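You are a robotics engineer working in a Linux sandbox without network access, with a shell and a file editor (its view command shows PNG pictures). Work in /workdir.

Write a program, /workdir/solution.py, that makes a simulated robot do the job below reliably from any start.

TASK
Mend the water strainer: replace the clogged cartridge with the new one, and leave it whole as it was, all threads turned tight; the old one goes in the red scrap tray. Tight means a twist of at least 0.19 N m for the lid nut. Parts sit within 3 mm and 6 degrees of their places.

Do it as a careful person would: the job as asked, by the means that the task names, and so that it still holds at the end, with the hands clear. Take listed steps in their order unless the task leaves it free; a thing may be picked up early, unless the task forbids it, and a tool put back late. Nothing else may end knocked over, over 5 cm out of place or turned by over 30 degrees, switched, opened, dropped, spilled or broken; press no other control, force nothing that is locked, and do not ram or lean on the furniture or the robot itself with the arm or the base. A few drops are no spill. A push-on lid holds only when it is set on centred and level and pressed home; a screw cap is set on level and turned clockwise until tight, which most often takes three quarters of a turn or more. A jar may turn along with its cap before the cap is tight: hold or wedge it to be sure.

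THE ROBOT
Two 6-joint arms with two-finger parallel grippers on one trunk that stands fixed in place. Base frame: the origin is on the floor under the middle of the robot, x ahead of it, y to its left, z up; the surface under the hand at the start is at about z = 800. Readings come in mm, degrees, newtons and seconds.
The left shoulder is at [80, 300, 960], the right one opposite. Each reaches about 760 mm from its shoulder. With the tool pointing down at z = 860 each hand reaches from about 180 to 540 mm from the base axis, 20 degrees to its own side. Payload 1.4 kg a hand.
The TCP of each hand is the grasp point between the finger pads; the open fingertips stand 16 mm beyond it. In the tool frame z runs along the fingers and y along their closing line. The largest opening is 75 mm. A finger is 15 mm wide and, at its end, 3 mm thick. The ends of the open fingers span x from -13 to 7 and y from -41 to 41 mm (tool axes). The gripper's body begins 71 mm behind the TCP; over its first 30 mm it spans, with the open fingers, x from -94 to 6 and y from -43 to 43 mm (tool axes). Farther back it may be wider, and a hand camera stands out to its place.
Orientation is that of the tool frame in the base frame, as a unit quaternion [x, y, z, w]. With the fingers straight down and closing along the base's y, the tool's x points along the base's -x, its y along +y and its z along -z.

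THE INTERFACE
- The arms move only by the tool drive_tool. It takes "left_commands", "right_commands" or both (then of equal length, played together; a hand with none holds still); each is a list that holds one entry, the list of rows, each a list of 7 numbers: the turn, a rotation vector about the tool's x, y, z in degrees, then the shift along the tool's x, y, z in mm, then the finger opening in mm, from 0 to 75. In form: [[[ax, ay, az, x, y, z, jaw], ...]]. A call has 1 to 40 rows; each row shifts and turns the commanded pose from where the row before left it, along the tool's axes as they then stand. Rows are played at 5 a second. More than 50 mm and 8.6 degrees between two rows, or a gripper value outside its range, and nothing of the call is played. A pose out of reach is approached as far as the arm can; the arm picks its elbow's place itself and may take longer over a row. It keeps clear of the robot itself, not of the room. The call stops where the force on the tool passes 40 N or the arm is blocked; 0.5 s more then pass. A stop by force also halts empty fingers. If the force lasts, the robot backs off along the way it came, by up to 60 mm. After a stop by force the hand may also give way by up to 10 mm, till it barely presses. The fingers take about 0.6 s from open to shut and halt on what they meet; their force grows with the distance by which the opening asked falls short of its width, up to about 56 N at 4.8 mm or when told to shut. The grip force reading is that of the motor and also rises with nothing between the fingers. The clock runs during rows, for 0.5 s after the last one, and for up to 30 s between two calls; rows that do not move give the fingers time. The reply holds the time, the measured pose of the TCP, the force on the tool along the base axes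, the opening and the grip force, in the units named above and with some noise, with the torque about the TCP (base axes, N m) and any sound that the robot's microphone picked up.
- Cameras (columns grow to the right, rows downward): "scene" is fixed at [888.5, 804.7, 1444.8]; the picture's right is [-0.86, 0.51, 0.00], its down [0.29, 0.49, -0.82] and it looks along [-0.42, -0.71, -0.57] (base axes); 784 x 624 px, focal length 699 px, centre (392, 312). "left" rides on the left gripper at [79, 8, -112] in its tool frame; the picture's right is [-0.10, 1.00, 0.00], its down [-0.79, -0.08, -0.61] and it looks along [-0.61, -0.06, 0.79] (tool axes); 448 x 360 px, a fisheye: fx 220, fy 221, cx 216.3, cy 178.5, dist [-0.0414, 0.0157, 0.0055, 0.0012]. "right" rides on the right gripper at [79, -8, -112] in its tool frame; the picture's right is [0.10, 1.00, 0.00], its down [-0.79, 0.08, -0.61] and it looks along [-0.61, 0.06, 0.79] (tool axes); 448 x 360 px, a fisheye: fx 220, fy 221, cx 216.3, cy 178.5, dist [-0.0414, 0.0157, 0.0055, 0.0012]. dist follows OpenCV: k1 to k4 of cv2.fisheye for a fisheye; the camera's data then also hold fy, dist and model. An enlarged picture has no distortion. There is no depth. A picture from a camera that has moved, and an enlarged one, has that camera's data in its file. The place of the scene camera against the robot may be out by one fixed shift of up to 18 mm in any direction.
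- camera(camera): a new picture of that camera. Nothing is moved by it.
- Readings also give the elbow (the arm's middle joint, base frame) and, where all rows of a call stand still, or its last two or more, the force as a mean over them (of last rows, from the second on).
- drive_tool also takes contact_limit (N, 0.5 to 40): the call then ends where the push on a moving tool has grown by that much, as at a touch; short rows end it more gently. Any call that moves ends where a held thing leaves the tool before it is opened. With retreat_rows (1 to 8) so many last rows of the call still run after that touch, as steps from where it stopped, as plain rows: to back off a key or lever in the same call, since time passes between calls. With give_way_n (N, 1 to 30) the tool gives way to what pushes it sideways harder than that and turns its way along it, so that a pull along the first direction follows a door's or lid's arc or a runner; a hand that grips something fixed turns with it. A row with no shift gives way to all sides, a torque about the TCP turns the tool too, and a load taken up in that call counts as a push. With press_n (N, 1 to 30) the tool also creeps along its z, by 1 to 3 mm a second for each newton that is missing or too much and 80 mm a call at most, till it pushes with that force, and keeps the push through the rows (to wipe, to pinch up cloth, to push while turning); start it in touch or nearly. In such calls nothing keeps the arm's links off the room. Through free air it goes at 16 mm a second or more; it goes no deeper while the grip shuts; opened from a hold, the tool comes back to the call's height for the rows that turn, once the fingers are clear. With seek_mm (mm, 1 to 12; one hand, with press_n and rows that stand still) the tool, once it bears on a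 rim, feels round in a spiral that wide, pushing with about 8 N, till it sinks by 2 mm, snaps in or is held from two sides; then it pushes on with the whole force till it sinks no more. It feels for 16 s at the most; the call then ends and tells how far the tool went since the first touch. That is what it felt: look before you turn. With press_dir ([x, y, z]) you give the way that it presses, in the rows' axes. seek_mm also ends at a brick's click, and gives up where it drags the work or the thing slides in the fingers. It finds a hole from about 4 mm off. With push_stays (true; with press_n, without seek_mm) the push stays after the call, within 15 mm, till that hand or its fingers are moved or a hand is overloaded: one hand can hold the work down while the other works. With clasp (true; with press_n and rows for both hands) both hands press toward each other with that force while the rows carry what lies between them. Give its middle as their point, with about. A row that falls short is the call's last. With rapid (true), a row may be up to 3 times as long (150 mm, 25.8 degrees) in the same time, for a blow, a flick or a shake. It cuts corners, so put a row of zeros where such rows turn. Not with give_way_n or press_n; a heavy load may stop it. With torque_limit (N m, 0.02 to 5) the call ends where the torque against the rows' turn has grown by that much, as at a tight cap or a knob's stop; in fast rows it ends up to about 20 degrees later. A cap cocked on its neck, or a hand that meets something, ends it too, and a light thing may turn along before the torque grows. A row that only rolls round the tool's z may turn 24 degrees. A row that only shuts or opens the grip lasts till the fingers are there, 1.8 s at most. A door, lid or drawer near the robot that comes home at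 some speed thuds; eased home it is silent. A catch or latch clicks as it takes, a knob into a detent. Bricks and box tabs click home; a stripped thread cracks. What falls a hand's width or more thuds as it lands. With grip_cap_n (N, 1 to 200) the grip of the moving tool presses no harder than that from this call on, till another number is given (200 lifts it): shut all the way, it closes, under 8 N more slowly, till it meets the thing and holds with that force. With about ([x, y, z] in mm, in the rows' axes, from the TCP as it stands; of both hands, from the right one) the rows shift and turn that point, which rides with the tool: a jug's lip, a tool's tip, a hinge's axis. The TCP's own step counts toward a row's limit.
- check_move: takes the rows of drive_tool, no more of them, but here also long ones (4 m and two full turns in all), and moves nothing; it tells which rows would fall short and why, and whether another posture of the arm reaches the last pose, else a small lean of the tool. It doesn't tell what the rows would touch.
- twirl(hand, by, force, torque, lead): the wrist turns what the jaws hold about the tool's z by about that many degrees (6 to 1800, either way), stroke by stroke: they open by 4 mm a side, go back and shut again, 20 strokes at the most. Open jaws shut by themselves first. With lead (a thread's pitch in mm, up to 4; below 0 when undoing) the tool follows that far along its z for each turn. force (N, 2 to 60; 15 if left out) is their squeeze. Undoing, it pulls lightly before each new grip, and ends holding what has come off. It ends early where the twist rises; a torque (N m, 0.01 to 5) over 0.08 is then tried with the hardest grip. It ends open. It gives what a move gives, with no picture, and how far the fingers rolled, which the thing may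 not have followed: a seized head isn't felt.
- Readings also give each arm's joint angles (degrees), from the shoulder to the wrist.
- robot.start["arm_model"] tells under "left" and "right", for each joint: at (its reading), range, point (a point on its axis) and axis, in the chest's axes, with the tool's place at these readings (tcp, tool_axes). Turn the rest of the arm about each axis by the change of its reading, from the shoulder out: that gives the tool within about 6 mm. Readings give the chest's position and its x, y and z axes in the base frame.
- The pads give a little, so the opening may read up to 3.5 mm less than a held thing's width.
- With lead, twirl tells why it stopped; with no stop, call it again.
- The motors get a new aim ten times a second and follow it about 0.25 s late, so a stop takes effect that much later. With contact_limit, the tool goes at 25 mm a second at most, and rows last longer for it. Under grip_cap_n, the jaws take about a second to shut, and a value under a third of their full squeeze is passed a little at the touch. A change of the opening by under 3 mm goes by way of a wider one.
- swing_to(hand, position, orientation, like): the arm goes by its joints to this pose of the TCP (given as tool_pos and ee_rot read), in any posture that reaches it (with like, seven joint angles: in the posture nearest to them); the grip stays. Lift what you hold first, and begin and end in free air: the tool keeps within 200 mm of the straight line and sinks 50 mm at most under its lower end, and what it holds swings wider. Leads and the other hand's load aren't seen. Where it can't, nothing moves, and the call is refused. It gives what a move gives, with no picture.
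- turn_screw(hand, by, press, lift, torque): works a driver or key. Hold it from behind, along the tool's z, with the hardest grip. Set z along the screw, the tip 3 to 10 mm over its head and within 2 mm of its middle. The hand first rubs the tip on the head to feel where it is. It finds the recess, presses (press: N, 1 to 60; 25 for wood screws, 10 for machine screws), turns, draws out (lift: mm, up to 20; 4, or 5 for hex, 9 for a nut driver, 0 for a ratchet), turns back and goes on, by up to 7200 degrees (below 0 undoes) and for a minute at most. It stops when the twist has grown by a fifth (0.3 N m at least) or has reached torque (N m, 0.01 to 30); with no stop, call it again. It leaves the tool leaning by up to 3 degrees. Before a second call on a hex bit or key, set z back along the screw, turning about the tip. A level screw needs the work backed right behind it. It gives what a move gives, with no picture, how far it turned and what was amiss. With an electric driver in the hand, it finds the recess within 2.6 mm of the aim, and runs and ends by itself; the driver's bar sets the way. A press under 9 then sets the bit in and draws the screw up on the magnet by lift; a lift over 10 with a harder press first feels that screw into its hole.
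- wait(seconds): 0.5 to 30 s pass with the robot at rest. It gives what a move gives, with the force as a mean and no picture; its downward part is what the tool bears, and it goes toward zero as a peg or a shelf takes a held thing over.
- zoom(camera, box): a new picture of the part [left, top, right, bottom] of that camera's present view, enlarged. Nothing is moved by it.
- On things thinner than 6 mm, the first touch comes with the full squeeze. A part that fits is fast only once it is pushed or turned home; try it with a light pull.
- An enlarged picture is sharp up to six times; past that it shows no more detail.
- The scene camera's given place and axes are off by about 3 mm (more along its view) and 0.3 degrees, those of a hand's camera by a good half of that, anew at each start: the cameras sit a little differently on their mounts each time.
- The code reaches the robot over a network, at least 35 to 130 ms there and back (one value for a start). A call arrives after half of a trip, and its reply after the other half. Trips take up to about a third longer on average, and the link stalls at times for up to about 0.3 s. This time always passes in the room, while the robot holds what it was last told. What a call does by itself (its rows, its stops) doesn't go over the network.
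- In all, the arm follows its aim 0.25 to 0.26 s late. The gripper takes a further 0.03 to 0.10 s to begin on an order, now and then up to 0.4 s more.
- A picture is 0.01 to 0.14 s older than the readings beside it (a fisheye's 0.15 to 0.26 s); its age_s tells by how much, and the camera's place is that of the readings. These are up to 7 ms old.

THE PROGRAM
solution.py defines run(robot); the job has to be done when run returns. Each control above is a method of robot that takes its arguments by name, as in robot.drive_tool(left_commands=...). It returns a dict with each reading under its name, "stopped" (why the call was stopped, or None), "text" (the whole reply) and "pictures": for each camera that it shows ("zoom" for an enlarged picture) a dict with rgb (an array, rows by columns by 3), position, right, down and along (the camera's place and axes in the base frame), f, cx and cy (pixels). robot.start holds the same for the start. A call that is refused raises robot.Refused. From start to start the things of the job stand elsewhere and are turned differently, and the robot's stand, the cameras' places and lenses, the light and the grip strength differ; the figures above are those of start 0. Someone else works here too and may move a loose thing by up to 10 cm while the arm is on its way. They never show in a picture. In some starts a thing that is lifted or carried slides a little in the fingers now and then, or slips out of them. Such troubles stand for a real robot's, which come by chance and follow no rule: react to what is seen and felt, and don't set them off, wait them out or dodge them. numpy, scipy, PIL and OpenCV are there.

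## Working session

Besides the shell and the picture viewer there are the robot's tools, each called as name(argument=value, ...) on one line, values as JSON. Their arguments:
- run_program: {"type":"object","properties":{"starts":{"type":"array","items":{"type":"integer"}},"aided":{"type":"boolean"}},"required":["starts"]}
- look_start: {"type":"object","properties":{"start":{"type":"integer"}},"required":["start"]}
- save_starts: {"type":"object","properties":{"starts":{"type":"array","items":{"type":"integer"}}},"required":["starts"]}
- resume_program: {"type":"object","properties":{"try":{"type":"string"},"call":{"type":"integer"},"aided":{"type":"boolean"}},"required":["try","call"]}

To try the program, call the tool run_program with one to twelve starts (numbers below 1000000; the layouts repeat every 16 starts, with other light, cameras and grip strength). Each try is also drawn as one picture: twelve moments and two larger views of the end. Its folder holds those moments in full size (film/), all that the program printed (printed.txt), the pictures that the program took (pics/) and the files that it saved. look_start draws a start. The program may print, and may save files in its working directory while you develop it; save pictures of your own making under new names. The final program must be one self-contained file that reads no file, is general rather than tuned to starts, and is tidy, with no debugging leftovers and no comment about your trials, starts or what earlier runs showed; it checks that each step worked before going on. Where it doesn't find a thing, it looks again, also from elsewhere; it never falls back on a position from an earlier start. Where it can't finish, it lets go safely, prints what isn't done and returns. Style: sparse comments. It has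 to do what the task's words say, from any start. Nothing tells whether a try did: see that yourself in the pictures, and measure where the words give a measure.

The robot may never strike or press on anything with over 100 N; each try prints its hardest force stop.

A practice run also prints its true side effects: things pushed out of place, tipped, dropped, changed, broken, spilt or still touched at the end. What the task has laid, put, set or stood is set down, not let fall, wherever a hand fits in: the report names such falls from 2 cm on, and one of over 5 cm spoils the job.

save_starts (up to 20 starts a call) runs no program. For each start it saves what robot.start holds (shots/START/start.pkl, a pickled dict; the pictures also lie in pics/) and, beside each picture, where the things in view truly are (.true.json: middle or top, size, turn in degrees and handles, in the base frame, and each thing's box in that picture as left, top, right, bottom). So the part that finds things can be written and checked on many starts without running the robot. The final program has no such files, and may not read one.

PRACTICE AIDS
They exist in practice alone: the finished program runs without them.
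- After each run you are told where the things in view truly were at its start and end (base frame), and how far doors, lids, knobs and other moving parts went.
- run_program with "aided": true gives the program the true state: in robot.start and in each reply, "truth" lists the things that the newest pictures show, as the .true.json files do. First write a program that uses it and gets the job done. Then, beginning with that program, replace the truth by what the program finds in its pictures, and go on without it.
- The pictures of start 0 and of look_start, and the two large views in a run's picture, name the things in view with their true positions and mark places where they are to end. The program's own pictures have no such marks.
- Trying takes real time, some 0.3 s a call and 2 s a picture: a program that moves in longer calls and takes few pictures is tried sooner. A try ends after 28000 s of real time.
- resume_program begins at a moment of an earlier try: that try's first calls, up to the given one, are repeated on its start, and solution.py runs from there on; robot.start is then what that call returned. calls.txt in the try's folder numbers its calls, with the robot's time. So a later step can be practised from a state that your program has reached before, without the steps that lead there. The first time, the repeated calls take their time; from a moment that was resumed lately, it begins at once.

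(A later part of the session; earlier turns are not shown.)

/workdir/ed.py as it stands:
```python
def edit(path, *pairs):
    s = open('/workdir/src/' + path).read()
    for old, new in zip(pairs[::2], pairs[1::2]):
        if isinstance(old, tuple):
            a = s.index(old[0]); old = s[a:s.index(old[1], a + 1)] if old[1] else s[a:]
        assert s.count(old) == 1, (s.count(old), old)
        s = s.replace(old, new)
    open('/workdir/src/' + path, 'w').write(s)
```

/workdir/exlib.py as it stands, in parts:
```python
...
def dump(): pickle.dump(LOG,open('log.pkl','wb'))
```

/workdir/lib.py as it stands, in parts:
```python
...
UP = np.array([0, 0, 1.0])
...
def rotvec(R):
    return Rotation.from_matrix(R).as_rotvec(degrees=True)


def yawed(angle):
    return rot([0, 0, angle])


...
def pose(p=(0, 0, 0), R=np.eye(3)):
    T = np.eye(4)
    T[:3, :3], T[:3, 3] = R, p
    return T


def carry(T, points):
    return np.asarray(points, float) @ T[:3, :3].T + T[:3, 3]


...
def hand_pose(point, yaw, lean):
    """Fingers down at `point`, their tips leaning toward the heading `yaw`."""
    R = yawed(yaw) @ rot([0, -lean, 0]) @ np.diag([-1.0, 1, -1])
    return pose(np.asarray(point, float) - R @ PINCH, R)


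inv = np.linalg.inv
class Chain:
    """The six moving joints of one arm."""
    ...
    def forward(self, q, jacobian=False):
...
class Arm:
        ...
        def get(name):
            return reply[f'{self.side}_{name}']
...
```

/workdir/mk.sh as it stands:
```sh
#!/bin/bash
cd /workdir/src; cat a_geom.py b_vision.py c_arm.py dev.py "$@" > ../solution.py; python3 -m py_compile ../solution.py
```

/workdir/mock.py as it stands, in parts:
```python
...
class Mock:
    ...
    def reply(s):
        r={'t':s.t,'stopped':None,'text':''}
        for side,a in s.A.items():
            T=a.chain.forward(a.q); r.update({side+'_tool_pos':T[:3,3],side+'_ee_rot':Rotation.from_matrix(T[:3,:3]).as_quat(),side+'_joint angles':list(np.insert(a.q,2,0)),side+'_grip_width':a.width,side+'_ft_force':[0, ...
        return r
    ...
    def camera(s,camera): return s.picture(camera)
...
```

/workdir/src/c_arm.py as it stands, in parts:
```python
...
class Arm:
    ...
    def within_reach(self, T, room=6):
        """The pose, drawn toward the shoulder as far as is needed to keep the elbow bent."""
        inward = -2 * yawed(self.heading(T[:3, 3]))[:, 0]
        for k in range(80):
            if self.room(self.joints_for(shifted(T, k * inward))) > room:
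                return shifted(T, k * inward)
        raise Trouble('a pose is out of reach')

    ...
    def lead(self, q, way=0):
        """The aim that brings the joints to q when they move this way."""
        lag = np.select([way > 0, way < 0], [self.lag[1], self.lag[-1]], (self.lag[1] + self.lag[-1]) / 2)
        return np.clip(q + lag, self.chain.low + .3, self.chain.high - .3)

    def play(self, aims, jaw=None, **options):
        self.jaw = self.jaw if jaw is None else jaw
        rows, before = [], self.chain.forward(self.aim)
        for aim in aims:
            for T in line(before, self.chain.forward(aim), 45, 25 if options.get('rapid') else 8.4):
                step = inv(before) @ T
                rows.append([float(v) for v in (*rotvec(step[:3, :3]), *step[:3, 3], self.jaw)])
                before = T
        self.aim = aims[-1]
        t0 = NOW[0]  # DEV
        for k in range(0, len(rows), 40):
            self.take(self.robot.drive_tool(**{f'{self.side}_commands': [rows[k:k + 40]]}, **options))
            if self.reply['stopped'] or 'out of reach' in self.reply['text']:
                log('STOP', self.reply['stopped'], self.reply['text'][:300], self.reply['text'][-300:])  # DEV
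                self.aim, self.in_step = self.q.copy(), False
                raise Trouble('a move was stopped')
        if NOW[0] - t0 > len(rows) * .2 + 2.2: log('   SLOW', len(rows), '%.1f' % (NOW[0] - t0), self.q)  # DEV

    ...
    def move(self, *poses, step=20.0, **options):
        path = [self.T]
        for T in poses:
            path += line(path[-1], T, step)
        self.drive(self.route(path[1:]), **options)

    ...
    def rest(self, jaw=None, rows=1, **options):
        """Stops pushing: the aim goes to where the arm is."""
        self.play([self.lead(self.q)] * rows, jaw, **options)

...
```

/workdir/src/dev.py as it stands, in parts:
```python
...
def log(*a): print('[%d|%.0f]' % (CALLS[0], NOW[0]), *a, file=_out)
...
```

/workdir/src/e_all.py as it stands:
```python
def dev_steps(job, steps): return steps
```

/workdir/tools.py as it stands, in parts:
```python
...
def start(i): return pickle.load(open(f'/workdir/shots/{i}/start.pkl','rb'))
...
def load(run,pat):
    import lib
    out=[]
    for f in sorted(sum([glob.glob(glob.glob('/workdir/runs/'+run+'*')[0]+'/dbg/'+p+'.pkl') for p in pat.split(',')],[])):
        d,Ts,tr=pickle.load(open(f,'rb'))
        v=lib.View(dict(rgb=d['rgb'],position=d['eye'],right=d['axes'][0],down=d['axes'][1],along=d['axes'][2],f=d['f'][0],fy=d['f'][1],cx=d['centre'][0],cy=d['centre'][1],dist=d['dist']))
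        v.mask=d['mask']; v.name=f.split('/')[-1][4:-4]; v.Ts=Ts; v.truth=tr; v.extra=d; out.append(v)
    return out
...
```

```bash
cd /workdir && grep -vE 'MOVING|sight|SLOW' runs/014_start9/out.txt | awk -F'[][|]' '$2>36 && $2<620' | grep -vE 'settle|nudge' | cut -c1-120; echo ======; grep -vE 'MOVING|sight|SLOW' runs/014_start12/out.txt | awk -F'[][|]' '$2>84 && $2<975' | grep -E 'stroke|lift|TROU|==|set ' | cut -c1-120
```

```text
[37|39] survey [411.9 203.3 796.2] [ 480.5 -138.1  802.5] [358.7  24.7 -28.4] rap tray [411, 198, 815] y-88 t0 | artridg
[37|39] choose right 10 24.4
[37|39] spot the lid [ 357.5 -350. ] -28 58
[37|39] ===== take off the first nut
[37|39] choose right 10 21.9
[93|95] stroke 199 23.5 [  0.6  -0.7 -60.5] [ 0.6 -0.9  0.7] [-19.  38.  -5.] [410, -2, 859] y170 t0
[103|105]    back [0.9 0.9 1.8]
[105|113] stroke 398 23.7 [  1.1  -2.1 -61.6] [0.5 0.6 0.7] [-21.  41.  -7.] [410, -2, 859] y11 t0
[115|123]    back [1.  0.1 1.5]
[117|131] stroke 597 23.3 [  0.4  -2.1 -62.1] [ 2.3  0.9 -0.1] [-27.  36.  -5.] [410, -2, 860] y-149 t0
[127|142]    back [0.7 1.2 1.5]
[129|150] stroke 796 23.6 [  1.4  -2.2 -62. ] [ 1.2 -0.8 -0.7] [-22.  43.  -5.] [409, -2, 860] y51 t0
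[139|160]    back [-0.1  0.1  2. ]
[141|168] stroke 995 23.5 [  1.4  -2.1 -62.7] [2.3 0.2 0. ] [-24.  42. -10.] [409, -2, 861] y-109 t0
[151|178]    back [ 0.3 -1.7  1.7]
[153|186] stroke 1195 23.7 [ -0.1  -1.1 -62.9] [3.2 2.  1.1] [-20.  47.  -1.] [409, -2, 861] y91 t0
[163|197]    back [-0.6  0.4  2.8]
[165|205] stroke 1394 23.2 [  0.9  -2.5 -63.3] [3.8 2.  1.4] [-10.  39.  -9.] [410, -2, 862] y-70 t0
[175|215]    back [-0.1  0.5  3.4]
[212|250] stroke 1593 23.8 [  1.1  -2.2 -64. ] [4.3 0.9 1.1] [ 3.  3. -1.] [409, -2, 862] y131 t3
[222|259]    back [0.2 0.9 5.7]
[268|300] stroke 1793 23.3 [  2.1  -3.3 -64.1] [3.2 1.9 0.2] [ 6. -1. -1.] [409, -2, 863] y-28 t3
[269|302] lift 4.8153130512646385 [ 3.4  3.2 -0.8]
[279|313]    back [ 0.6  1.5 -0.8]
[281|318] STOP stopped in row 12 (right hand): the held thing left the tool; the commanded pose is now the measured one 
[281|318] TROUBLE a move was stopped play:597 < drive:609 < swivel:635 < roll:1200 < stroke:1230 < unscrew:1254 < take_o
[290|326] seek 0.84 [359.4  29.9 800.9] -28.81001481363488 1.9971262059912713 ner body [361, 25, 830] y-29 t0
[290|326] choose right 10 20.4
[366|400] stroke 1993 23.3 [  1.1  -1.3 -63.1] [-0.1 -0.3 -0.1] [ 1. -4. -9.] [409, -2, 862] y149 t1
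[367|402] lift 0.9152183498941895 [ 0.7  0.7 -1.6]
[377|413]    back [-1.   1.1  2.7]
[379|421] stroke 2192 23.3 [  1.4  -1.8 -63.8] [-0.9 -1.3 -0.1] [ 3. -1. -4.] [410, -2, 863] y-10 t0
[380|423] lift 1.2457443940199937 [ 1.3  0.7 -1.6]
[390|433]    back [1.5 1.9 0.9]
[409|453] stroke 2391 23.9 [  0.8  -1.2 -66.3] [-3.4 -3.  -0.5] [ -3.  -5. -10.] [409, -2, 862] y-170 t0
[410|456] lift 0.7409017774831455 [ 0.6  0.5 -1.1]
[420|466]    back [ 0.2  0.3 -0.7]
[422|474] stroke 2590 23.5 [  1.5  -0.8 -67.2] [-3.3 -3.1  0.2] [ 0. -4. -4.] [409, -2, 863] y30 t0
[423|476] lift 0.8934260861670964 [ 1.1  0.5 -0.9]
[433|486]    back [-0.3 -0.5 -1.5]
[435|494] stroke 2790 23.7 [  1.   -0.6 -67.7] [-2.4 -4.4  0. ] [ 2. -3.  0.] [409, -2, 862] y-130 t0
[436|496] lift 0.5912902388396333 [ 1.2  0.6 -0.6]
[446|507]    back [-1.   0.7 -1.7]
[448|515] stroke 2989 23.4 [  2.   -1.6 -67.7] [-2.2 -2.2  0.5] [ 3. -1. -4.] [409, -2, 862] y70 t0
[449|517] lift 1.338031157609862 [ 2.   0.9 -1.1]
[459|527]    back [ 1.1 -0.  -2.9]
[461|535] stroke 3189 23.5 [  0.7  -1.2 -68.7] [-1.2 -1.7  0.7] [-4. -3. -2.] [409, -2, 862] y-90 t1
[462|537] lift 0.7874133930804419 [ 0.3 -0.  -1.5]
[472|547]    back [-0.3  0.8 -3.2]
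[509|582] stroke 3388 23.2 [  1.2  -1.4 -66.2] [-1.7 -2.3 -0.2] [ 1. -5. -3.] [409, -2, 862] y111 t1
[510|584] lift 2.287888780302069 [ 2.3  2.1 -0.2]
[520|594]    back [-1.7 -0.1 -1.6]
[522|602] stroke 3587 23.8 [  1.9  -1.1 -67.7] [-2.1 -2.   0.8] [ 2.  0. -5.] [409, -2, 862] y-51 t0
[523|604] lift 1.8022021975393727 [ 2.1  2.1 -0.7]
[533|615]    back [-0.3  1.7 -3.2]
[570|649] stroke 3787 23.6 [  0.   -0.5 -66. ] [-0.5 -1.6 -0.3] [ 1. -9. -3.] [410, -2, 862] y151 t2
[571|651] lift 2.1747806453466865 [ 2.7  1.9 -1.4]
[581|662]    back [ 0.4  0.1 -1.7]
[583|669] stroke 3986 23.0 [  0.5  -0.8 -67.8] [ 0.2 -0.6  0.2] [ 2. -1.  0.] [409, -2, 862] y-11 t1
[584|671] lift 1.890427715142664 [ 2.2  1.9 -1.2]
[594|682]    back [ 0.4  2.6 -3.5]
======
[85|73] ===== take off the first nut
[168|146] stroke 199 23.5 [ -0.3  -1.  -60.5] [ 0.6 -1.3  1.3] [-5. 26. -5.] [438, -29, 859] y75 t0
[180|164] stroke 399 23.8 [ -0.8  -1.2 -61.4] [2.4 0.3 0.2] [ 5. 24. -6.] [439, -29, 859] y-84 t0
[192|181] stroke 598 23.6 [ -1.9  -0.7 -62. ] [ 1.5 -0.8 -0.2] [-5. 24. -4.] [439, -29, 860] y115 t0
[204|200] stroke 797 23.9 [ -0.9  -1.3 -62.2] [-0.5 -2.1 -0.3] [ 0. 28. -3.] [438, -29, 860] y-46 t0
[216|218] stroke 996 23.4 [ -1.1  -1.5 -62.6] [ 2.  -0.5 -0.2] [ 5. 23. -5.] [438, -29, 861] y154 t0
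[228|236] stroke 1196 23.7 [ -1.1  -1.2 -63.3] [ 2.5  0.1 -0.2] [ 3. 33. -7.] [439, -29, 861] y-7 t0
[240|253] stroke 1395 23.5 [ -1.7  -1.1 -63.9] [ 0.1 -2.3  0.5] [24.  3. -5.] [439, -29, 862] y-167 t0
[252|271] stroke 1594 23.3 [ -0.4  -2.  -64.2] [ 0.1 -1.9 -0.1] [ 3. -6. -4.] [438, -29, 862] y33 t2
[264|288] stroke 1793 23.8 [ -0.9  -1.6 -64. ] [ 0.4 -0.9 -0.2] [1. 1. 0.] [438, -29, 862] y-127 t2
[265|290] lift 1.159502972410678 [ 1.7  1.  -1.6]
[277|308] stroke 1993 23.3 [ -1.   -1.6 -65.1] [-0.2 -1.9 -0.7] [ 7. -4. -3.] [438, -29, 863] y75 t2
[278|310] lift 3.013815806636444 [ 3.1  1.9 -1.2]
[290|328] stroke 2192 23.7 [ -0.5  -2.1 -67.8] [-0.2 -2.   0.3] [ 5.  0. -5.] [438, -29, 863] y-89 t2
[291|330] lift 1.0424035356178365 [ 1.4  0.2 -1. ]
[303|348] stroke 2392 23.4 [ -1.4  -1.9 -69.3] [ 0.4 -2.2 -0.3] [ 2. -5. -3.] [438, -29, 863] y111 t2
[304|350] lift 0.8934843905155958 [ 2.   0.2 -1.6]
[360|400] stroke 2591 23.5 [ -1.   -0.9 -69. ] [-1.3 -2.6  0.1] [ 6. -5. -5.] [438, -29, 863] y-50 t3
[361|402] lift 1.1275637999063974 [ 1.7  0.2 -0.7]
[399|438] stroke 2790 23.4 [ -2.   -1.7 -69.5] [ 2.6 -0.7 -1.1] [ 7. -3.  2.] [438, -29, 863] y150 t2
[400|440] lift 4.424842837829033 [ 2.9  1.2 -1.2]
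[456|490] stroke 2989 23.2 [ -1.6  -0.9 -70.9] [ 0.9 -2.1 -0.3] [ 3. -3. -2.] [438, -29, 864] y-10 t2
[457|492] lift 1.6042192981882408 [ 1.7  0.3 -1.9]
[486|521] stroke 3188 23.7 [ -0.9  -2.1 -68.2] [ 0.6 -2.4 -1. ] [ 5. -1. -4.] [438, -29, 864] y-170 t3
[487|523] lift 3.761517414620812 [ 1.  -0.4 -1.9]
[523|552] TROUBLE a nut does not come off unscrew:1266 < take_off_nut:1240 < <lambda>:824
[615|634] stroke 3387 23.6 [ -1.2  -0.4 -65.6] [-0.2 -1.4  0.5] [11. -3. -4.] [438, -29, 863] y32 t2
[616|636] lift 7.876716103875992 [ 3.6  2.3 -0.6]
[635|654] set [308.4 -46.4 799.6] [-0.4  0.7  3.6]
[646|663] ===== take off the second nut
[693|716] stroke 200 23.5 [  0.5   0.4 -61.4] [-2.6 -0.8 -2.6] [27. 18. -4.] [501, 64, 859] y76 t0
[705|733] stroke 399 23.7 [  0.6   0.9 -59.4] [ 0.7 -1.6 -0.4] [25. 32. -6.] [501, 64, 859] y-85 t0
[717|751] stroke 598 23.7 [ -0.    0.4 -60.9] [ 2.3 -3.4  0.1] [35. 27. -4.] [501, 64, 860] y115 t0
[729|768] stroke 798 23.5 [ -0.    1.  -65.4] [-1.7 -0.5  0.1] [28. 25. -6.] [501, 64, 860] y-45 t0
[785|817] stroke 997 23.6 [ -0.1   1.5 -66.7] [ 1.2 -2.7  0.8] [  5. -20.  -4.] [501, 63, 861] y154 t0
[841|866] stroke 1196 23.5 [ -0.9   1.3 -67.4] [-3.2  0.4  0.6] [-22. -40.  -4.] [502, 63, 861] y-6 t1
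[897|915] stroke 1394 23.6 [ -0.5   3.  -65.8] [ 0.4 -1.1  3.3] [-21. -27.  -3.] [502, 63, 862] y-167 t1
[953|965] stroke 1594 23.5 [-17.2   2.1 -67.5] [ 2.4 -1.2  0.8] [-3.  9. -5.] [520, 64, 863] y32 t1
[971|980] TROUBLE the part is not between the fingers settle_on:1025 < regrip_at:1222 < unscrew:1265 < take_off_nut:1240
```

```bash
cd /workdir && python3 - <<'E'
from ed import edit
edit('c_arm.py', "        t0 = NOW[0]  # DEV\n", "        t0, q0 = NOW[0], self.q  # DEV\n",
 "        if NOW[0] - t0 > len(rows)", "        note(self, q0, aims, t0, options)  # DEV\n        if NOW[0] - t0 > len(rows)")
open('src/dev.py','a').write('''_notes = open('notes.pkl', 'wb')
def note(arm, q0, aims, t0, options):
    who = [f.name for f in traceback.extract_stack()[-6:-2]]
    pickle.dump(dict(call=CALLS[0], t0=t0, t=NOW[0], side=arm.side, q0=q0, aims=np.array(aims), q=arm.q, force=arm.force, torque=arm.torque, width=arm.width, jaw=arm.jaw, options=options, who=who, up=arm.lag[1].copy(), down=arm.lag[-1].copy(), joints=arm.reply[arm.side + '_joint angles'], read=arm.read), _notes); _notes.flush()
''')
open('src/e_x4.py','w').write('''
def dev_steps(job, steps):
    def x():
        arm = job.arm = job.right; pics = []
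        def pic():
            d = arm.robot.camera(camera='right')['pictures']['right']; pics.append((arm.read, {k: v for k, v in d.items() if k != 'rgb'})); pickle.dump(pics, open('pics.pkl', 'wb'))
        for r in (300, 400, 480):
            p = arm.shoulder * [1, 1, 0] + yawed(30) @ [r, 0, 930]
            arm.move(arm.within_reach(hand_pose(p + UP * 35, 30, 10)), step=30); arm.move(hand_pose(p, 30, 10), step=10); pic()
            log('radius', r, arm.q, (arm.aim - arm.q) * 10)
            for j in (1, 2):
                e = np.eye(6)[j]; base = arm.q.copy(); a0 = arm.lead(base); a0[j] = base[j]
                out = []
                for d in [*np.arange(-.5, -4.6, -.5), *np.arange(-3, 3.1, .5)]:
                    arm.play([a0 + e * d] * 2); out.append('%.1f:%.2f' % (d, arm.q[j] - base[j]))
                log('joint', j, ' '.join(out))
                arm.move(hand_pose(p + UP * 25, 30, 10), step=10, still=0); arm.move(hand_pose(p, 30, 10), step=10)
            for d in (-2.5, -3.5, 2.5, -4.5, 2):
                arm.rest(rows=5); base = arm.q.copy(); a0 = arm.lead(base); a0[1] = base[1]
                arm.play([a0 + np.eye(6)[1] * d * k for k in (.5, .7, .85, 1, 1, 1, 1)]); log('shot', d, (arm.q - base) * 10, arm.force)
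        for yaw, lean in ((120, 10), (-60, 10), (30, 35)):
            arm.move(hand_pose([330, -150, 960], yaw, lean), step=30); arm.play([arm.aim] * 4); pic()
    return [('x', x)]
''')
E
./mk.sh d_job.py e_x4.py && timeout 100 python3 mock.py 3; cat /tmp/mock/3/out.txt | head -8
```

```text
Stopped: a pose is out of reach. Not done: x.
3 t 523 calls 450 leaflet 99 {1: [1, 0.0], -1: [-1, 0.0]} {'lid': [-0.0, 0.0, 42.0], 'old': [181.0, 12.0, 8.0], 'new': [182.0, 79.0, 0.0], 1: [56.0, 0.0, 50.0], -1: [-56.0, 0.0, 50.0]} troubles 3
[2|3] ===== x
[5|8] radius 300 [ 30.2   6.6 105.8  57.5  89.9   0. ] [-1.2 12.1 11.5 -9.3 -6.1  0.1]
[27|30] joint 1 -0.5:0.00 -1.0:0.00 -1.5:-0.29 -2.0:-0.79 -2.5:-1.29 -3.0:-1.79 -3.5:-2.29 -4.0:-2.79 -4.5:-3.29 -3.0:-3.29 -2.5:-3.29 -2.0:-3.21 -1.5:-2.71 -1.0:-2.21 -0.5:-1.71 0.0:-1.21 0.5:-0.71 1.0:-0.21 1.5:0.29 2.0:0.79 2.5:1.29 3.0:1.79
[51|55] joint 2 -0.5:0.00 -1.0:0.00 -1.5:-0.34 -2.0:-0.84 -2.5:-1.34 -3.0:-1.84 -3.5:-2.34 -4.0:-2.84 -4.5:-3.34 -3.0:-3.34 -2.5:-3.34 -2.0:-3.16 -1.5:-2.65 -1.0:-2.15 -0.5:-1.65 0.0:-1.15 0.5:-0.65 1.0:-0.16 1.5:0.34 2.0:0.84 2.5:1.34 3.0:1.84
[55|62] shot -2.5 [  0.  -12.9   0.    0.    0.    0. ] [0 0 0]
[57|65] shot -3.5 [  0.  -22.9   0.    0.    0.    0. ] [0 0 0]
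[59|69] shot 2.5 [ 0.  12.9  0.   0.   0.   0. ] [0 0 0]
[61|73] shot -4.5 [  0.  -32.9   0.    0.    0.    0. ] [0 0 0]
```

```bash
cd /workdir && grep TROUBLE /tmp/mock/3/out.txt | head -1; grep radius /tmp/mock/3/out.txt | head -3; sed -i 's/((120, 10), (-60, 10), (30, 35))/((110, 10), (-50, 10), (30, 30))/; s/\[330, -150, 960\]/[330, -150, 930]/; s/(300, 400, 480)/(300, 400, 465)/; s/\[r, 0, 930\]/[r, 0, 905]/' src/e_x4.py; ./mk.sh d_job.py e_x4.py && timeout 100 python3 mock.py 3; grep radius /tmp/mock/3/out.txt | head -3
```

```text
[149|175] TROUBLE a pose is out of reach route:574 < move:621 < x:1450
[5|8] radius 300 [ 30.2   6.6 105.8  57.5  89.9   0. ] [-1.2 12.1 11.5 -9.3 -6.1  0.1]
[66|80] radius 400 [30.2 28.9 76.4 64.6 89.9  0. ] [ -1.3 -11.7  11.5  -9.3   0.6   0. ]
[127|153] radius 480 [30.2 56.4 29.3 84.3 89.9  0. ] [ -1.3  12.1 -11.6   9.4   0.6   0. ]
3 t 242 calls 195 leaflet 99 {1: [1, 0.0], -1: [-1, 0.0]} {'lid': [-0.0, 0.0, 42.0], 'old': [181.0, 12.0, 8.0], 'new': [182.0, 79.0, 0.0], 1: [56.0, 0.0, 50.0], -1: [-56.0, 0.0, 50.0]} troubles 0
[5|8] radius 300 [ 30.2   7.7 110.3  51.9  89.9   0. ] [-1.2 12.1 11.5 -9.3 -6.1  0.1]
[66|80] radius 400 [30.2 29.4 81.5 59.1 89.9  0. ] [-1.3 12.1 11.5 -9.3  0.6  0. ]
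[127|152] radius 465 [30.2 47.1 52.3 70.5 89.9  0. ] [ -1.3 -12.1  11.5  -9.3   0.6   0. ]
```

run_program(starts=[9,3])

```text
start 9: the program ran to its end; ended at 255 s after 195 calls; force stops 0; side effects: none; picture: runs/015_start9/film.png
truly, at the start (base frame, mm): strainer body middle [361.0, 25.0, 830.0], turned -29.0 degrees; new cartridge middle [479.0, -139.0, 825.0], turned 15.0 degrees; strainer lid middle [361.0, 25.0, 854.0], turned -29.0 degrees; lid nut middle [312.0, 52.0, 858.0], turned -29.0 degrees; lid nut middle [410.0, -2.0, 858.0], turned -29.0 degrees; red scrap tray top [411.0, 198.0, 804.0], turned -88.0 degrees; spares board middle [328.0, -168.0, 810.0], turned -90.0 degrees; scrap tray middle [411.0, 198.0, 815.0], turned -88.0 degrees; white sample pin middle [540.0, 233.0, 831.0], turned -90.0 degrees; yellow sample pin middle [548.0, 257.0, 831.0], turned -90.0 degrees; red sample pin middle [560.0, 219.0, 831.0], turned -90.0 degrees; strainer leaflet middle [358.0, 495.0, 933.0], turned -88.0 degrees; red sample puck middle [560.0, 240.0, 812.0], turned -90.0 degrees; green sample pin middle [572.0, 257.0, 831.0], turned -90.0 degrees; blue sample pin middle [580.0, 233.0, 831.0], turned -90.0 degrees; tool head middle [555.0, -204.0, 825.0], turned 147.0 degrees
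truly, at the end (base frame, mm): strainer body middle [361.0, 25.0, 830.0], turned -29.0 degrees; new cartridge middle [479.0, -139.0, 825.0], turned 15.0 degrees; strainer lid middle [361.0, 25.0, 854.0], turned -29.0 degrees; lid nut middle [312.0, 52.0, 858.0], turned -29.0 degrees; lid nut middle [410.0, -2.0, 858.0], turned -29.0 degrees; red scrap tray top [411.0, 198.0, 804.0], turned -88.0 degrees; strainer leaflet middle [358.0, 495.0, 933.0], turned -88.0 degrees; spares board middle [328.0, -168.0, 810.0], turned -90.0 degrees; scrap tray middle [411.0, 198.0, 815.0], turned -88.0 degrees; x-ray lamp middle [513.0, -500.0, 885.0], turned -90.0 degrees; left shutter lamp middle [552.0, -423.0, 885.0], turned -90.0 degrees; white sample pin middle [540.0, 233.0, 831.0], turned -90.0 degrees; right shutter lamp middle [499.0, -576.0, 885.0], turned -90.0 degrees; yellow sample pin middle [548.0, 257.0, 831.0], turned -90.0 degrees; red sample pin middle [560.0, 219.0, 831.0], turned -90.0 degrees; green sample pin middle [570.0, 329.0, 831.0], turned -90.0 degrees
truly, parts that move: scan button slides from 0 (shut) to 3 (open) mm: -0 at the start, -0 to -0 on the way, -0 at the end; right shutter button slides from 0 (shut) to 3 (open) mm: -0 at the start, -0 to -0 on the way, -0 at the end; left shutter button slides from 0 (shut) to 3 (open) mm: -0 at the start, -0 to -0 on the way, -0 at the end; voltage dial turns from 0 (shut) to 270 (open) degrees: 270 at the start, 270 to 270 on the way, 270 at the end; cold stream switch turns from 0 (shut) to 90 (open) degrees: 90 at the start, 90 to 90 on the way, 90 at the end

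start 3: the program ran to its end; ended at 253 s after 195 calls; force stops 0; side effects: none; picture: runs/015_start3/film.png
truly, at the start (base frame, mm): strainer body middle [450.0, -50.0, 830.0], turned -91.0 degrees; new cartridge middle [526.0, -233.0, 825.0], turned -114.0 degrees; strainer lid middle [450.0, -50.0, 854.0], turned -91.0 degrees; lid nut middle [451.0, 6.0, 858.0], turned -91.0 degrees; lid nut middle [448.0, -106.0, 858.0], turned -91.0 degrees; red scrap tray top [435.0, 131.0, 804.0], turned -89.0 degrees; strainer leaflet middle [401.0, 443.0, 933.0], turned -89.0 degrees; spares board middle [395.0, -315.0, 810.0], turned -90.0 degrees; scrap tray middle [435.0, 131.0, 815.0], turned -89.0 degrees; yellow sample pin middle [598.0, 207.0, 831.0], turned -90.0 degrees; white sample pin middle [590.0, 183.0, 831.0], turned -90.0 degrees; green sample pin middle [620.0, 279.0, 831.0], turned -90.0 degrees; silver sample puck middle [620.0, 300.0, 812.0], turned -90.0 degrees; green sample pin middle [622.0, 207.0, 831.0], turned -90.0 degrees; red sample pin middle [610.0, 169.0, 831.0], turned -90.0 degrees; red sample puck middle [610.0, 190.0, 812.0], turned -90.0 degrees
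truly, at the end (base frame, mm): strainer body middle [450.0, -50.0, 830.0], turned -91.0 degrees; new cartridge middle [526.0, -233.0, 825.0], turned -114.0 degrees; strainer lid middle [450.0, -50.0, 854.0], turned -91.0 degrees; lid nut middle [451.0, 6.0, 858.0], turned -91.0 degrees; lid nut middle [448.0, -106.0, 858.0], turned -91.0 degrees; red scrap tray top [435.0, 131.0, 804.0], turned -89.0 degrees; spares board middle [395.0, -315.0, 810.0], turned -90.0 degrees; strainer leaflet middle [401.0, 443.0, 933.0], turned -89.0 degrees; scrap tray middle [435.0, 131.0, 815.0], turned -89.0 degrees; left shutter lamp middle [602.0, -473.0, 885.0], turned -90.0 degrees; x-ray lamp middle [563.0, -550.0, 885.0], turned -90.0 degrees; tool head middle [605.0, -254.0, 825.0], turned 147.0 degrees; white sample pin middle [590.0, 183.0, 831.0], turned -90.0 degrees; yellow sample pin middle [598.0, 207.0, 831.0], turned -90.0 degrees; green sample pin middle [620.0, 279.0, 831.0], turned -90.0 degrees; right shutter lamp middle [548.0, -626.0, 885.0], turned -90.0 degrees
truly, parts that move: scan button slides from 0 (shut) to 3 (open) mm: -0 at the start, -0 to -0 on the way, -0 at the end; table top drawer slides from 0 (shut) to 340 (open) mm: 0 at the start, 0 to 0 on the way, 0 at the end; right shutter button slides from 0 (shut) to 3 (open) mm: -0 at the start, -0 to -0 on the way, -0 at the end; left shutter button slides from 0 (shut) to 3 (open) mm: -0 at the start, -0 to -0 on the way, -0 at the end
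```

```bash
cd /workdir; cat runs/015_start9/out.txt runs/015_start3/out.txt | cut -c1-300
```

```text
[2|4] ===== x
[5|9] radius 300 [ 30.1   7.7 110.9  51.6  90.    0.5] [-0.5 11.   5.3 -5.  -7.4  2. ]
[27|32] joint 1 -0.5:-0.11 -1.0:-0.11 -1.5:-0.25 -2.0:-0.95 -2.5:-1.11 -3.0:-1.83 -3.5:-2.62 -4.0:-2.74 -4.5:-3.19 -3.0:-3.10 -2.5:-3.11 -2.0:-2.73 -1.5:-2.18 -1.0:-2.08 -0.5:-1.68 0.0:-0.93 0.5:-0.48 1.0:-0.12 1.5:0.43 2.0:1.15 2.5:1.68 3.0:2.12
[51|58] joint 2 -0.5:-0.15 -1.0:-0.18 -1.5:-0.46 -2.0:-1.21 -2.5:-1.86 -3.0:-2.34 -3.5:-2.52 -4.0:-2.92 -4.5:-3.39 -3.0:-3.37 -2.5:-2.97 -2.0:-2.89 -1.5:-2.12 -1.0:-2.07 -0.5:-1.38 0.0:-0.74 0.5:-0.59 1.0:0.38 1.5:0.58 2.0:1.26 2.5:1.80 3.0:2.30
[55|66] shot -2.5 [  0.1 -11.4  -1.7   1.4   0.7  -0.3] [ 1.2  0.8 -0.8]
[57|69] shot -3.5 [ -0.4 -22.   -1.7   1.1   0.    0.1] [ 1.1  0.9 -1.1]
[59|73] shot 2.5 [ 0.5 19.3 -0.1 -0.3 -0.2 -0.2] [-2.4 -0.9 -0.5]
[61|77] shot -4.5 [ -0.2 -33.6   0.1   0.2   0.4  -0.1] [ 0.9  1.  -1. ]
[63|80] shot 2 [ 0.7 10.2  0.5 -0.8  1.  -0.2] [-1.6 -0.6  0.2]
[66|85] radius 400 [30.  29.5 81.5 59.2 90.1 -0.1] [ 0.4 11.2  7.2 -6.9 -1.6  1.2]
[88|108] joint 1 -0.5:0.06 -1.0:-0.07 -1.5:-0.16 -2.0:-0.65 -2.5:-1.07 -3.0:-1.55 -3.5:-2.20 -4.0:-2.66 -4.5:-3.31 -3.0:-3.21 -2.5:-3.25 -2.0:-3.17 -1.5:-2.63 -1.0:-2.16 -0.5:-1.68 0.0:-1.09 0.5:-0.51 1.0:-0.07 1.5:-0.05 2.0:0.73 2.5:1.16 3.0:1.61
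[112|134] joint 2 -0.5:-0.01 -1.0:-0.08 -1.5:-0.04 -2.0:-0.55 -2.5:-1.29 -3.0:-1.78 -3.5:-2.06 -4.0:-2.48 -4.5:-2.98 -3.0:-2.96 -2.5:-2.47 -2.0:-1.68 -1.5:-1.74 -1.0:-1.20 -0.5:-0.95 0.0:-0.18 0.5:-0.11 1.0:0.29 1.5:0.88 2.0:1.39 2.5:1.99 3.0:2.63
[116|141] shot -2.5 [ -1.2 -10.5   1.   -1.5  -0.8  -0.3] [ 1.9  1.3 -0.9]
[118|145] shot -3.5 [ -0.6 -20.9  -0.8   0.2  -0.2   1.3] [ 2.1  1.1 -1.2]
[120|149] shot 2.5 [-0.5 13.5  3.7 -3.  -0.3 -0.1] [-3.8 -1.8 -0.5]
[122|152] shot -4.5 [ -0.2 -31.4  -3.    1.9  -1.1  -1. ] [ 2.   1.2 -0.7]
[124|156] shot 2 [-0.4  7.   0.8 -0.8 -0.9 -1.4] [-2.4 -1.3  0. ]
[127|160] radius 465 [30.  47.5 52.2 70.7 90.1 -0.2] [  0.4 -15.5   5.8  -5.9  -0.9   2.2]
[149|183] joint 1 -0.5:0.09 -1.0:0.11 -1.5:-0.08 -2.0:-0.76 -2.5:-0.91 -3.0:-1.31 -3.5:-2.35 -4.0:-2.30 -4.5:-3.12 -3.0:-2.99 -2.5:-3.03 -2.0:-2.87 -1.5:-2.87 -1.0:-2.73 -0.5:-2.32 0.0:-1.71 0.5:-1.15 1.0:-0.96 1.5:-0.46 2.0:0.48 2.5:0.97 3.0:1.37
[173|210] joint 2 -0.5:-0.05 -1.0:-0.03 -1.5:-0.03 -2.0:-1.87 -2.5:-1.82 -3.0:-1.75 -3.5:-1.95 -4.0:-2.49 -4.5:-3.20 -3.0:-3.12 -2.5:-2.56 -2.0:-2.05 -1.5:-1.46 -1.0:-1.28 -0.5:-0.78 0.0:0.59 0.5:0.72 1.0:1.08 1.5:1.85 2.0:2.12 2.5:2.52 3.0:2.54
[177|217] shot -2.5 [ -0.2 -10.6  -0.2   0.2   0.5   0.6] [ 2.5  1.8 -0.5]
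[179|221] shot -3.5 [  0.4 -19.9  -1.    0.4  -0.5  -0.2] [ 2.3  1.3 -0.4]
[181|225] shot 2.5 [ 0.2  6.1 -1.4  1.5  0.7 -0.7] [-1.8 -0.9  0.7]
[183|228] shot -4.5 [ -0.4 -32.1   1.1  -1.2   0.1  -0.2] [ 2.   1.4 -0.7]
[185|232] shot 2 [-0.1  7.6 -0.6  0.4  0.5  0.1] [-4.4 -2.3 -1.6]
[195|254] end 
[2|3] ===== x
[5|8] radius 300 [ 30.    8.  110.6  51.9  89.9   0.2] [ 0.4  7.2  9.1 -8.   0.5 -2.1]
[27|31] joint 1 -0.5:0.01 -1.0:-0.10 -1.5:-0.48 -2.0:-0.70 -2.5:-1.30 -3.0:-1.78 -3.5:-2.20 -4.0:-2.73 -4.5:-3.18 -3.0:-3.18 -2.5:-3.17 -2.0:-2.80 -1.5:-2.62 -1.0:-2.02 -0.5:-1.55 0.0:-1.12 0.5:-0.53 1.0:-0.05 1.5:0.59 2.0:0.97 2.5:1.48 3.0:2.14
[51|58] joint 2 -0.5:0.06 -1.0:-0.01 -1.5:-0.31 -2.0:-1.18 -2.5:-1.85 -3.0:-1.88 -3.5:-2.37 -4.0:-2.84 -4.5:-3.52 -3.0:-3.44 -2.5:-3.02 -2.0:-2.82 -1.5:-2.15 -1.0:-1.85 -0.5:-1.19 0.0:-0.93 0.5:-0.24 1.0:0.24 1.5:0.70 2.0:1.27 2.5:1.66 3.0:2.26
[55|65] shot -2.5 [ -0.7 -11.2  -1.1   0.3  -0.5  -1. ] [ 1.6  0.8 -0.4]
[57|68] shot -3.5 [ -0.8 -22.6   0.8  -0.9   0.   -0.3] [ 1.4  1.1 -1.1]
[59|72] shot 2.5 [-0.2 15.2  1.2 -0.9 -0.5  0.4] [-2.  -0.8  0.3]
[61|76] shot -4.5 [  0.6 -33.    0.3  -1.8   1.    0.4] [ 1.3  0.6 -1. ]
[63|80] shot 2 [ 0.2 12.8 -0.2  0.6  0.1 -0.3] [-1.5 -0.7 -0. ]
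[66|84] radius 400 [30.  29.  81.6 59.  89.9 -0.1] [-0.2  2.8  7.  -6.3  0.6 -6.3]
[88|107] joint 1 -0.5:0.03 -1.0:-0.08 -1.5:-0.06 -2.0:-0.03 -2.5:-0.61 -3.0:-1.47 -3.5:-2.03 -4.0:-2.00 -4.5:-2.75 -3.0:-2.64 -2.5:-2.64 -2.0:-2.63 -1.5:-2.32 -1.0:-2.35 -0.5:-1.67 0.0:-1.12 0.5:-0.02 1.0:0.25 1.5:0.35 2.0:1.17 2.5:1.27 3.0:1.98
[112|133] joint 2 -0.5:-0.06 -1.0:-0.17 -1.5:-0.09 -2.0:-1.12 -2.5:-1.68 -3.0:-2.36 -3.5:-2.39 -4.0:-2.82 -4.5:-3.51 -3.0:-2.98 -2.5:-2.84 -2.0:-2.07 -1.5:-2.16 -1.0:-1.48 -0.5:-0.97 0.0:-0.75 0.5:0.17 1.0:0.84 1.5:0.92 2.0:1.65 2.5:2.30 3.0:2.55
[116|141] shot -2.5 [-0.8 -9.   0.3  0.3 -0.2  0.1] [ 2.5  1.2 -0.6]
[118|144] shot -3.5 [  0.1 -20.    1.5  -1.9  -0.5  -0.4] [ 2.3  1.2 -0.5]
[120|148] shot 2.5 [-0.3 13.2 -0.9  0.6 -1.1  0.1] [-1.5 -0.7  0.8]
[122|152] shot -4.5 [  0.  -32.    0.8  -1.1   0.2  -0.1] [ 2.2  1.3 -0.7]
[124|155] shot 2 [ 0.2  8.1 -1.1  1.6  0.3  0.7] [-1.  -0.5  0.5]
[127|159] radius 465 [30.  47.5 52.8 70.2 89.9 -0.1] [ -0.2 -16.1   1.3  -2.1   1.    0.9]
[149|183] joint 1 -0.5:0.14 -1.0:-0.06 -1.5:-0.01 -2.0:-0.74 -2.5:-0.68 -3.0:-1.00 -3.5:-1.58 -4.0:-2.40 -4.5:-3.17 -3.0:-3.20 -2.5:-3.02 -2.0:-3.03 -1.5:-3.09 -1.0:-2.92 -0.5:-1.90 0.0:-1.55 0.5:-1.13 1.0:-0.81 1.5:-0.53 2.0:0.27 2.5:0.73 3.0:0.91
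[173|209] joint 2 -0.5:-0.12 -1.0:-0.35 -1.5:-0.24 -2.0:-1.05 -2.5:-0.90 -3.0:-1.75 -3.5:-2.00 -4.0:-2.26 -4.5:-2.54 -3.0:-2.29 -2.5:-2.13 -2.0:-1.81 -1.5:-1.37 -1.0:-1.42 -0.5:-0.60 0.0:-0.60 0.5:0.31 1.0:0.76 1.5:1.21 2.0:1.82 2.5:2.72 3.0:2.86
[177|216] shot -2.5 [ 0.4 -6.   0.4 -0.2  0.4  0.4] [ 1.3  0.8 -1.6]
[179|220] shot -3.5 [  0.3 -18.5   0.3  -0.8   0.3  -0.3] [ 2.2  1.4 -0.9]
[181|224] shot 2.5 [ 0.3  9.3 -3.4  2.8  1.3  0.5] [-0.6  0.   1.3]
[183|228] shot -4.5 [ -0.3 -31.2   6.8  -5.6  -0.4  -0.1] [ 1.5  1.1 -1.1]
[185|231] shot 2 [-0.1  6.  -0.6  0.8  0.7  0.1] [-2.2 -0.9  0.6]
[195|253] end 
```

```bash
cd /workdir && cat >> tools.py <<'E'
def notes(run):
    import pickle,glob
    f=open(glob.glob('/workdir/runs/'+run+'*/notes.pkl')[0],'rb'); out=[]
    while 1:
        try: out.append(pickle.load(f))
        except EOFError: return out
E
python3 - <<'E'
import numpy as np,pickle
from lib import *
from tools import *
np.set_printoptions(precision=2,suppress=True,linewidth=200)
for s in (9,3):
    st=start(s); ch=Chain(st,'right'); N=notes('015_start%d'%s)
    E=[];TA=[]
    for n in N[3:]:
        T,J=ch.forward(n['q'],True)
        w=np.r_[n['force']/1000*180/np.pi,n['torque']]
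        TA.append(J.T@w); E.append(n['aims'][-1]-n['q'])
    E=np.array(E);TA=np.array(TA)
    for j in range(6):
        k,c=np.polyfit(E[:,j],TA[:,j],1); print(s,j,'k %.2f c %.2f res %.2f'%(k,c,np.std(TA[:,j]-k*E[:,j]-c)),'sd e %.2f'%E[:,j].std())
    P=pickle.load(open('runs/015_start%d/pics.pkl'%s,'rb')); P=[(pose(st['right_tool_pos'],Rotation.from_quat(st['right_ee_rot']).as_matrix()),st['pictures']['right'])]+P
    A=np.vstack([np.c_[np.eye(3),T[:3,:3]] for T,d in P]); y=np.concatenate([d['position']-T[:3,3] for T,d in P]); x=np.linalg.lstsq(A,y,rcond=None)[0]; print('b,m',x,(y-A@x).std())
    R0=None
    for T,d in P:
        R=T[:3,:3].T@np.array([d['right'],d['down'],d['along']]).T
        R0=R if R0 is None else R0
        print('   ',rotvec(R@R0.T),carry(inv(T),d['position']),d.get('age_s'))
E
```

```text
9 0 k -0.35 c 0.03 res 0.17 sd e 0.10
9 1 k -0.01 c 0.03 res 0.48 sd e 0.92
9 2 k -0.86 c -0.23 res 0.65 sd e 0.60
9 3 k 0.58 c -0.10 res 0.63 sd e 0.32
9 4 k -0.07 c -0.01 res 0.08 sd e 0.16
9 5 k -0.03 c 0.00 res 0.03 sd e 0.18
b,m [   0.32   -1.35    0.48   78.99   -7.65 -111.74] 0.18502535885510113
    [-0. -0.  0.] [  78.7    -8.94 -112.09] 0.176
    [ 0.08  0.06 -0.06] [  79.6    -8.86 -112.39] 0.205
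    [ 0.04  0.03 -0.1 ] [  79.13   -9.17 -112.02] 0.194
    [ 0.11  0.09 -0.01] [  79.03   -8.56 -112.44] 0.189
    [ 0.21  0.09 -0.07] [  80.33   -7.48 -112.46] 0.185
    [-0.11  0.09 -0.07] [  77.72   -8.32 -111.93] 0.201
    [ 0.01  0.13 -0.13] [  79.04   -9.35 -112.49] 0.187
3 0 k -0.03 c 0.02 res 0.18 sd e 0.07
3 1 k -0.15 c -0.05 res 0.48 sd e 0.95
3 2 k -0.79 c -0.26 res 0.63 sd e 0.63
3 3 k 0.15 c -0.11 res 0.61 sd e 0.42
3 4 k -0.11 c -0.01 res 0.08 sd e 0.15
3 5 k -0.03 c 0.00 res 0.03 sd e 0.21
b,m [  -0.98    0.62   -0.03   79.09   -7.66 -112.32] 0.11235458810924429
    [ 0. -0. -0.] [  80.14   -7.23 -112.36] 0.198
    [0.13 0.02 0.1 ] [  79.59   -6.64 -112.42] 0.184
    [ 0.2  -0.05  0.01] [  79.64   -6.41 -112.25] 0.2
    [ 0.2  -0.07  0.11] [  79.65   -6.48 -112.24] 0.19
    [0.32 0.01 0.04] [  78.16   -7.02 -112.17] 0.175
    [0.1  0.16 0.11] [  80.15   -7.91 -112.43] 0.193
    [0.15 0.   0.03] [  79.56   -6.89 -112.71] 0.178
```

```bash
cd /workdir && grep -vE 'MOVING|SLOW' runs/014_start7/out.txt | awk -F'[][|]' '$2>1245 && $2<1337' | cut -c1-150;  for s in 0 7 9 12; do grep nudge runs/014_start$s/out.txt; done | python3 -c "
import sys,re,numpy as np
D=[];M=[]
for l in sys.stdin:
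    a=re.findall(r'\[([^\]|]*)\]',l); D.append(np.array(a[0].split(),float)); M.append(np.array(a[1].split(),float))
D=np.array(D);M=np.array(M)
for j in (0,1):
  for lo,hi in((0.1,3),(3,5),(5,8),(8,40)):
    k=(abs(D[:,j])>=lo)&(abs(D[:,j])<hi); e=(M[k,3+j]-D[k,j])*np.sign(D[k,j]); print(j,lo,hi,k.sum(),'%.1f %.1f'%(e.mean(),e.std()))
print(M[:,:3].std(0))
"
```

```text
[1254|1153]    sight 0.92 [-0.7 -0.1 -2.5  0.3 -0.2  0.1] [-0.9 -1.2 -0.1] [419.    8.3 -70.1]
[1254|1153]    servo 5.9 [3.  0.8]
[1255|1155]    nudge [-5.3  5.2  0. ] [ 0.7 -1.   0.7 -9.4  4.   1. ] [14.7 10.8  8. ] [-0.5 -6.6 -7.4]
[1263|1159]    sight 0.92 [ 0.3  0.4  0.1  0.4 -0.3  0.1] [-0.9 -1.2 -0.1] [418.2   7.7 -70.2]
[1263|1159]    servo 6.4 [-1.  -1.3]
[1264|1161]    nudge [4.9 1.  0. ] [ 1.2  0.6 -0.5  6.9  2.2 -1.4] [12.7  9.6  8. ] [-0.5 -6.6 -7.4]
[1272|1166]    sight 0.92 [ 1.1  0.9  0.1  0.4 -0.3  0. ] [-0.9 -1.3 -0.1] [417.8   7.4 -70.1]
[1272|1166]    servo 5.9 [1.1 1.6]
[1273|1168]    nudge [-5.4 -4.   0. ] [-0.3  1.1 -1.7  0.  -4.7  0.4] [12.7  9.6  8. ] [-6.4 -5.9 -7.4]
[1281|1172]    sight 0.91 [ 0.7 -0.6 -0.   0.1 -0.3  0. ] [-0.9 -1.3 -0.1] [417.6   7.2 -70.1]
[1281|1172]    servo 5.9 [1.7 0.1]
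[1282|1174]    nudge [-4.1  5.5  0. ] [ -0.2  -0.8   1.  -11.4   3.1   0.2] [12.7 12.   8. ] [-0.5 -5.9 -7.4]
[1290|1178]    sight 0.92 [-1.2  0.2 -0.2  0.1  0.1  0.1] [-0.9 -1.3 -0. ] [417.5   7.  -70.1]
[1290|1178]    servo 6.1 [-2.9 -2.6]
[1291|1180]    nudge [9.3 0.  0. ] [-0.2  1.  -1.5  6.3 -1.   0.2] [15.6 12.   8. ] [-0.5 -5.9 -7.4]
[1299|1185]    sight 0.92 [ 0.5  0.   0.2  0.2 -0.2  0.1] [-0.9 -1.3 -0. ] [417.4   6.9 -70.1]
[1299|1185]    servo 5.5 [-0.6 -1.1]
[1300|1187]    nudge [3.3 2.1 0. ] [ 0.   0.8 -0.8  7.6  3.3 -0.2] [11.4 10.8  8. ] [-0.5 -5.9 -7.4]
[1308|1191]    sight 0.92 [ 0.4  0.6  0.1  0.3 -0.1 -0. ] [-0.9 -1.3 -0. ] [417.3   6.8 -70.1]
[1308|1191]    servo 5.0 [1.6 2.2]
[1309|1193]    nudge [-6.3 -4.2  0. ] [-0.8  1.2 -2.2 -0.2 -5.8  0.8] [11.4 10.8  8. ] [-7.3 -4.3 -7.4]
[1317|1197]    sight 0.92 [-0.3 -0.7 -0.   0.  -0.   0.1] [-0.8 -1.3  0. ] [417.2   6.7 -70.1]
[1317|1197]    servo 4.9 [2.  0.4]
[1318|1199]    nudge [-3.4  3.6  0. ] [ -0.1  -0.8   1.2 -10.    1.   -0.9] [11.4 13.4  8. ] [-0.7 -4.3 -7.4]
[1326|1203]    sight 0.92 [-0.8  0.4 -0.1  0.1  0.1  0. ] [-0.8 -1.3  0. ] [417.2   6.6 -70.1]
[1326|1203]    servo 5.2 [-2.2 -2.2]
[1327|1205]    nudge [7.9 0.8 0. ] [ 0.4  1.6 -2.8  8.7  3.3 -0.9] [10.6 10.9  8. ] [-0.7 -4.3 -7.4]
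[1336|1212]    sight 0.91 [ 0.8 -0.4 -0.3  0.1 -0.1  0. ] [-0.8 -1.2  0. ] [417.2   6.6 -70. ]
[1336|1212] dipped -6.4 [ 0.1 -0.2 35.6] [-0.6 -0.9  1.1] artridge [432, 11, 861] y-46 t1 | artridge [407, 194, 829] y-42 t0 | lid nut [314, 109, 808]
0 0.1 3 17 0.4 2.5
0 3 5 40 1.3 3.5
0 5 8 35 -1.0 3.2
0 8 40 21 -2.5 10.0
1 0.1 3 23 -0.1 1.4
1 3 5 30 -0.4 1.3
1 5 8 36 -1.0 1.6
1 8 40 16 -1.1 1.9
[1.15742537 1.07472839 3.93540908]
```

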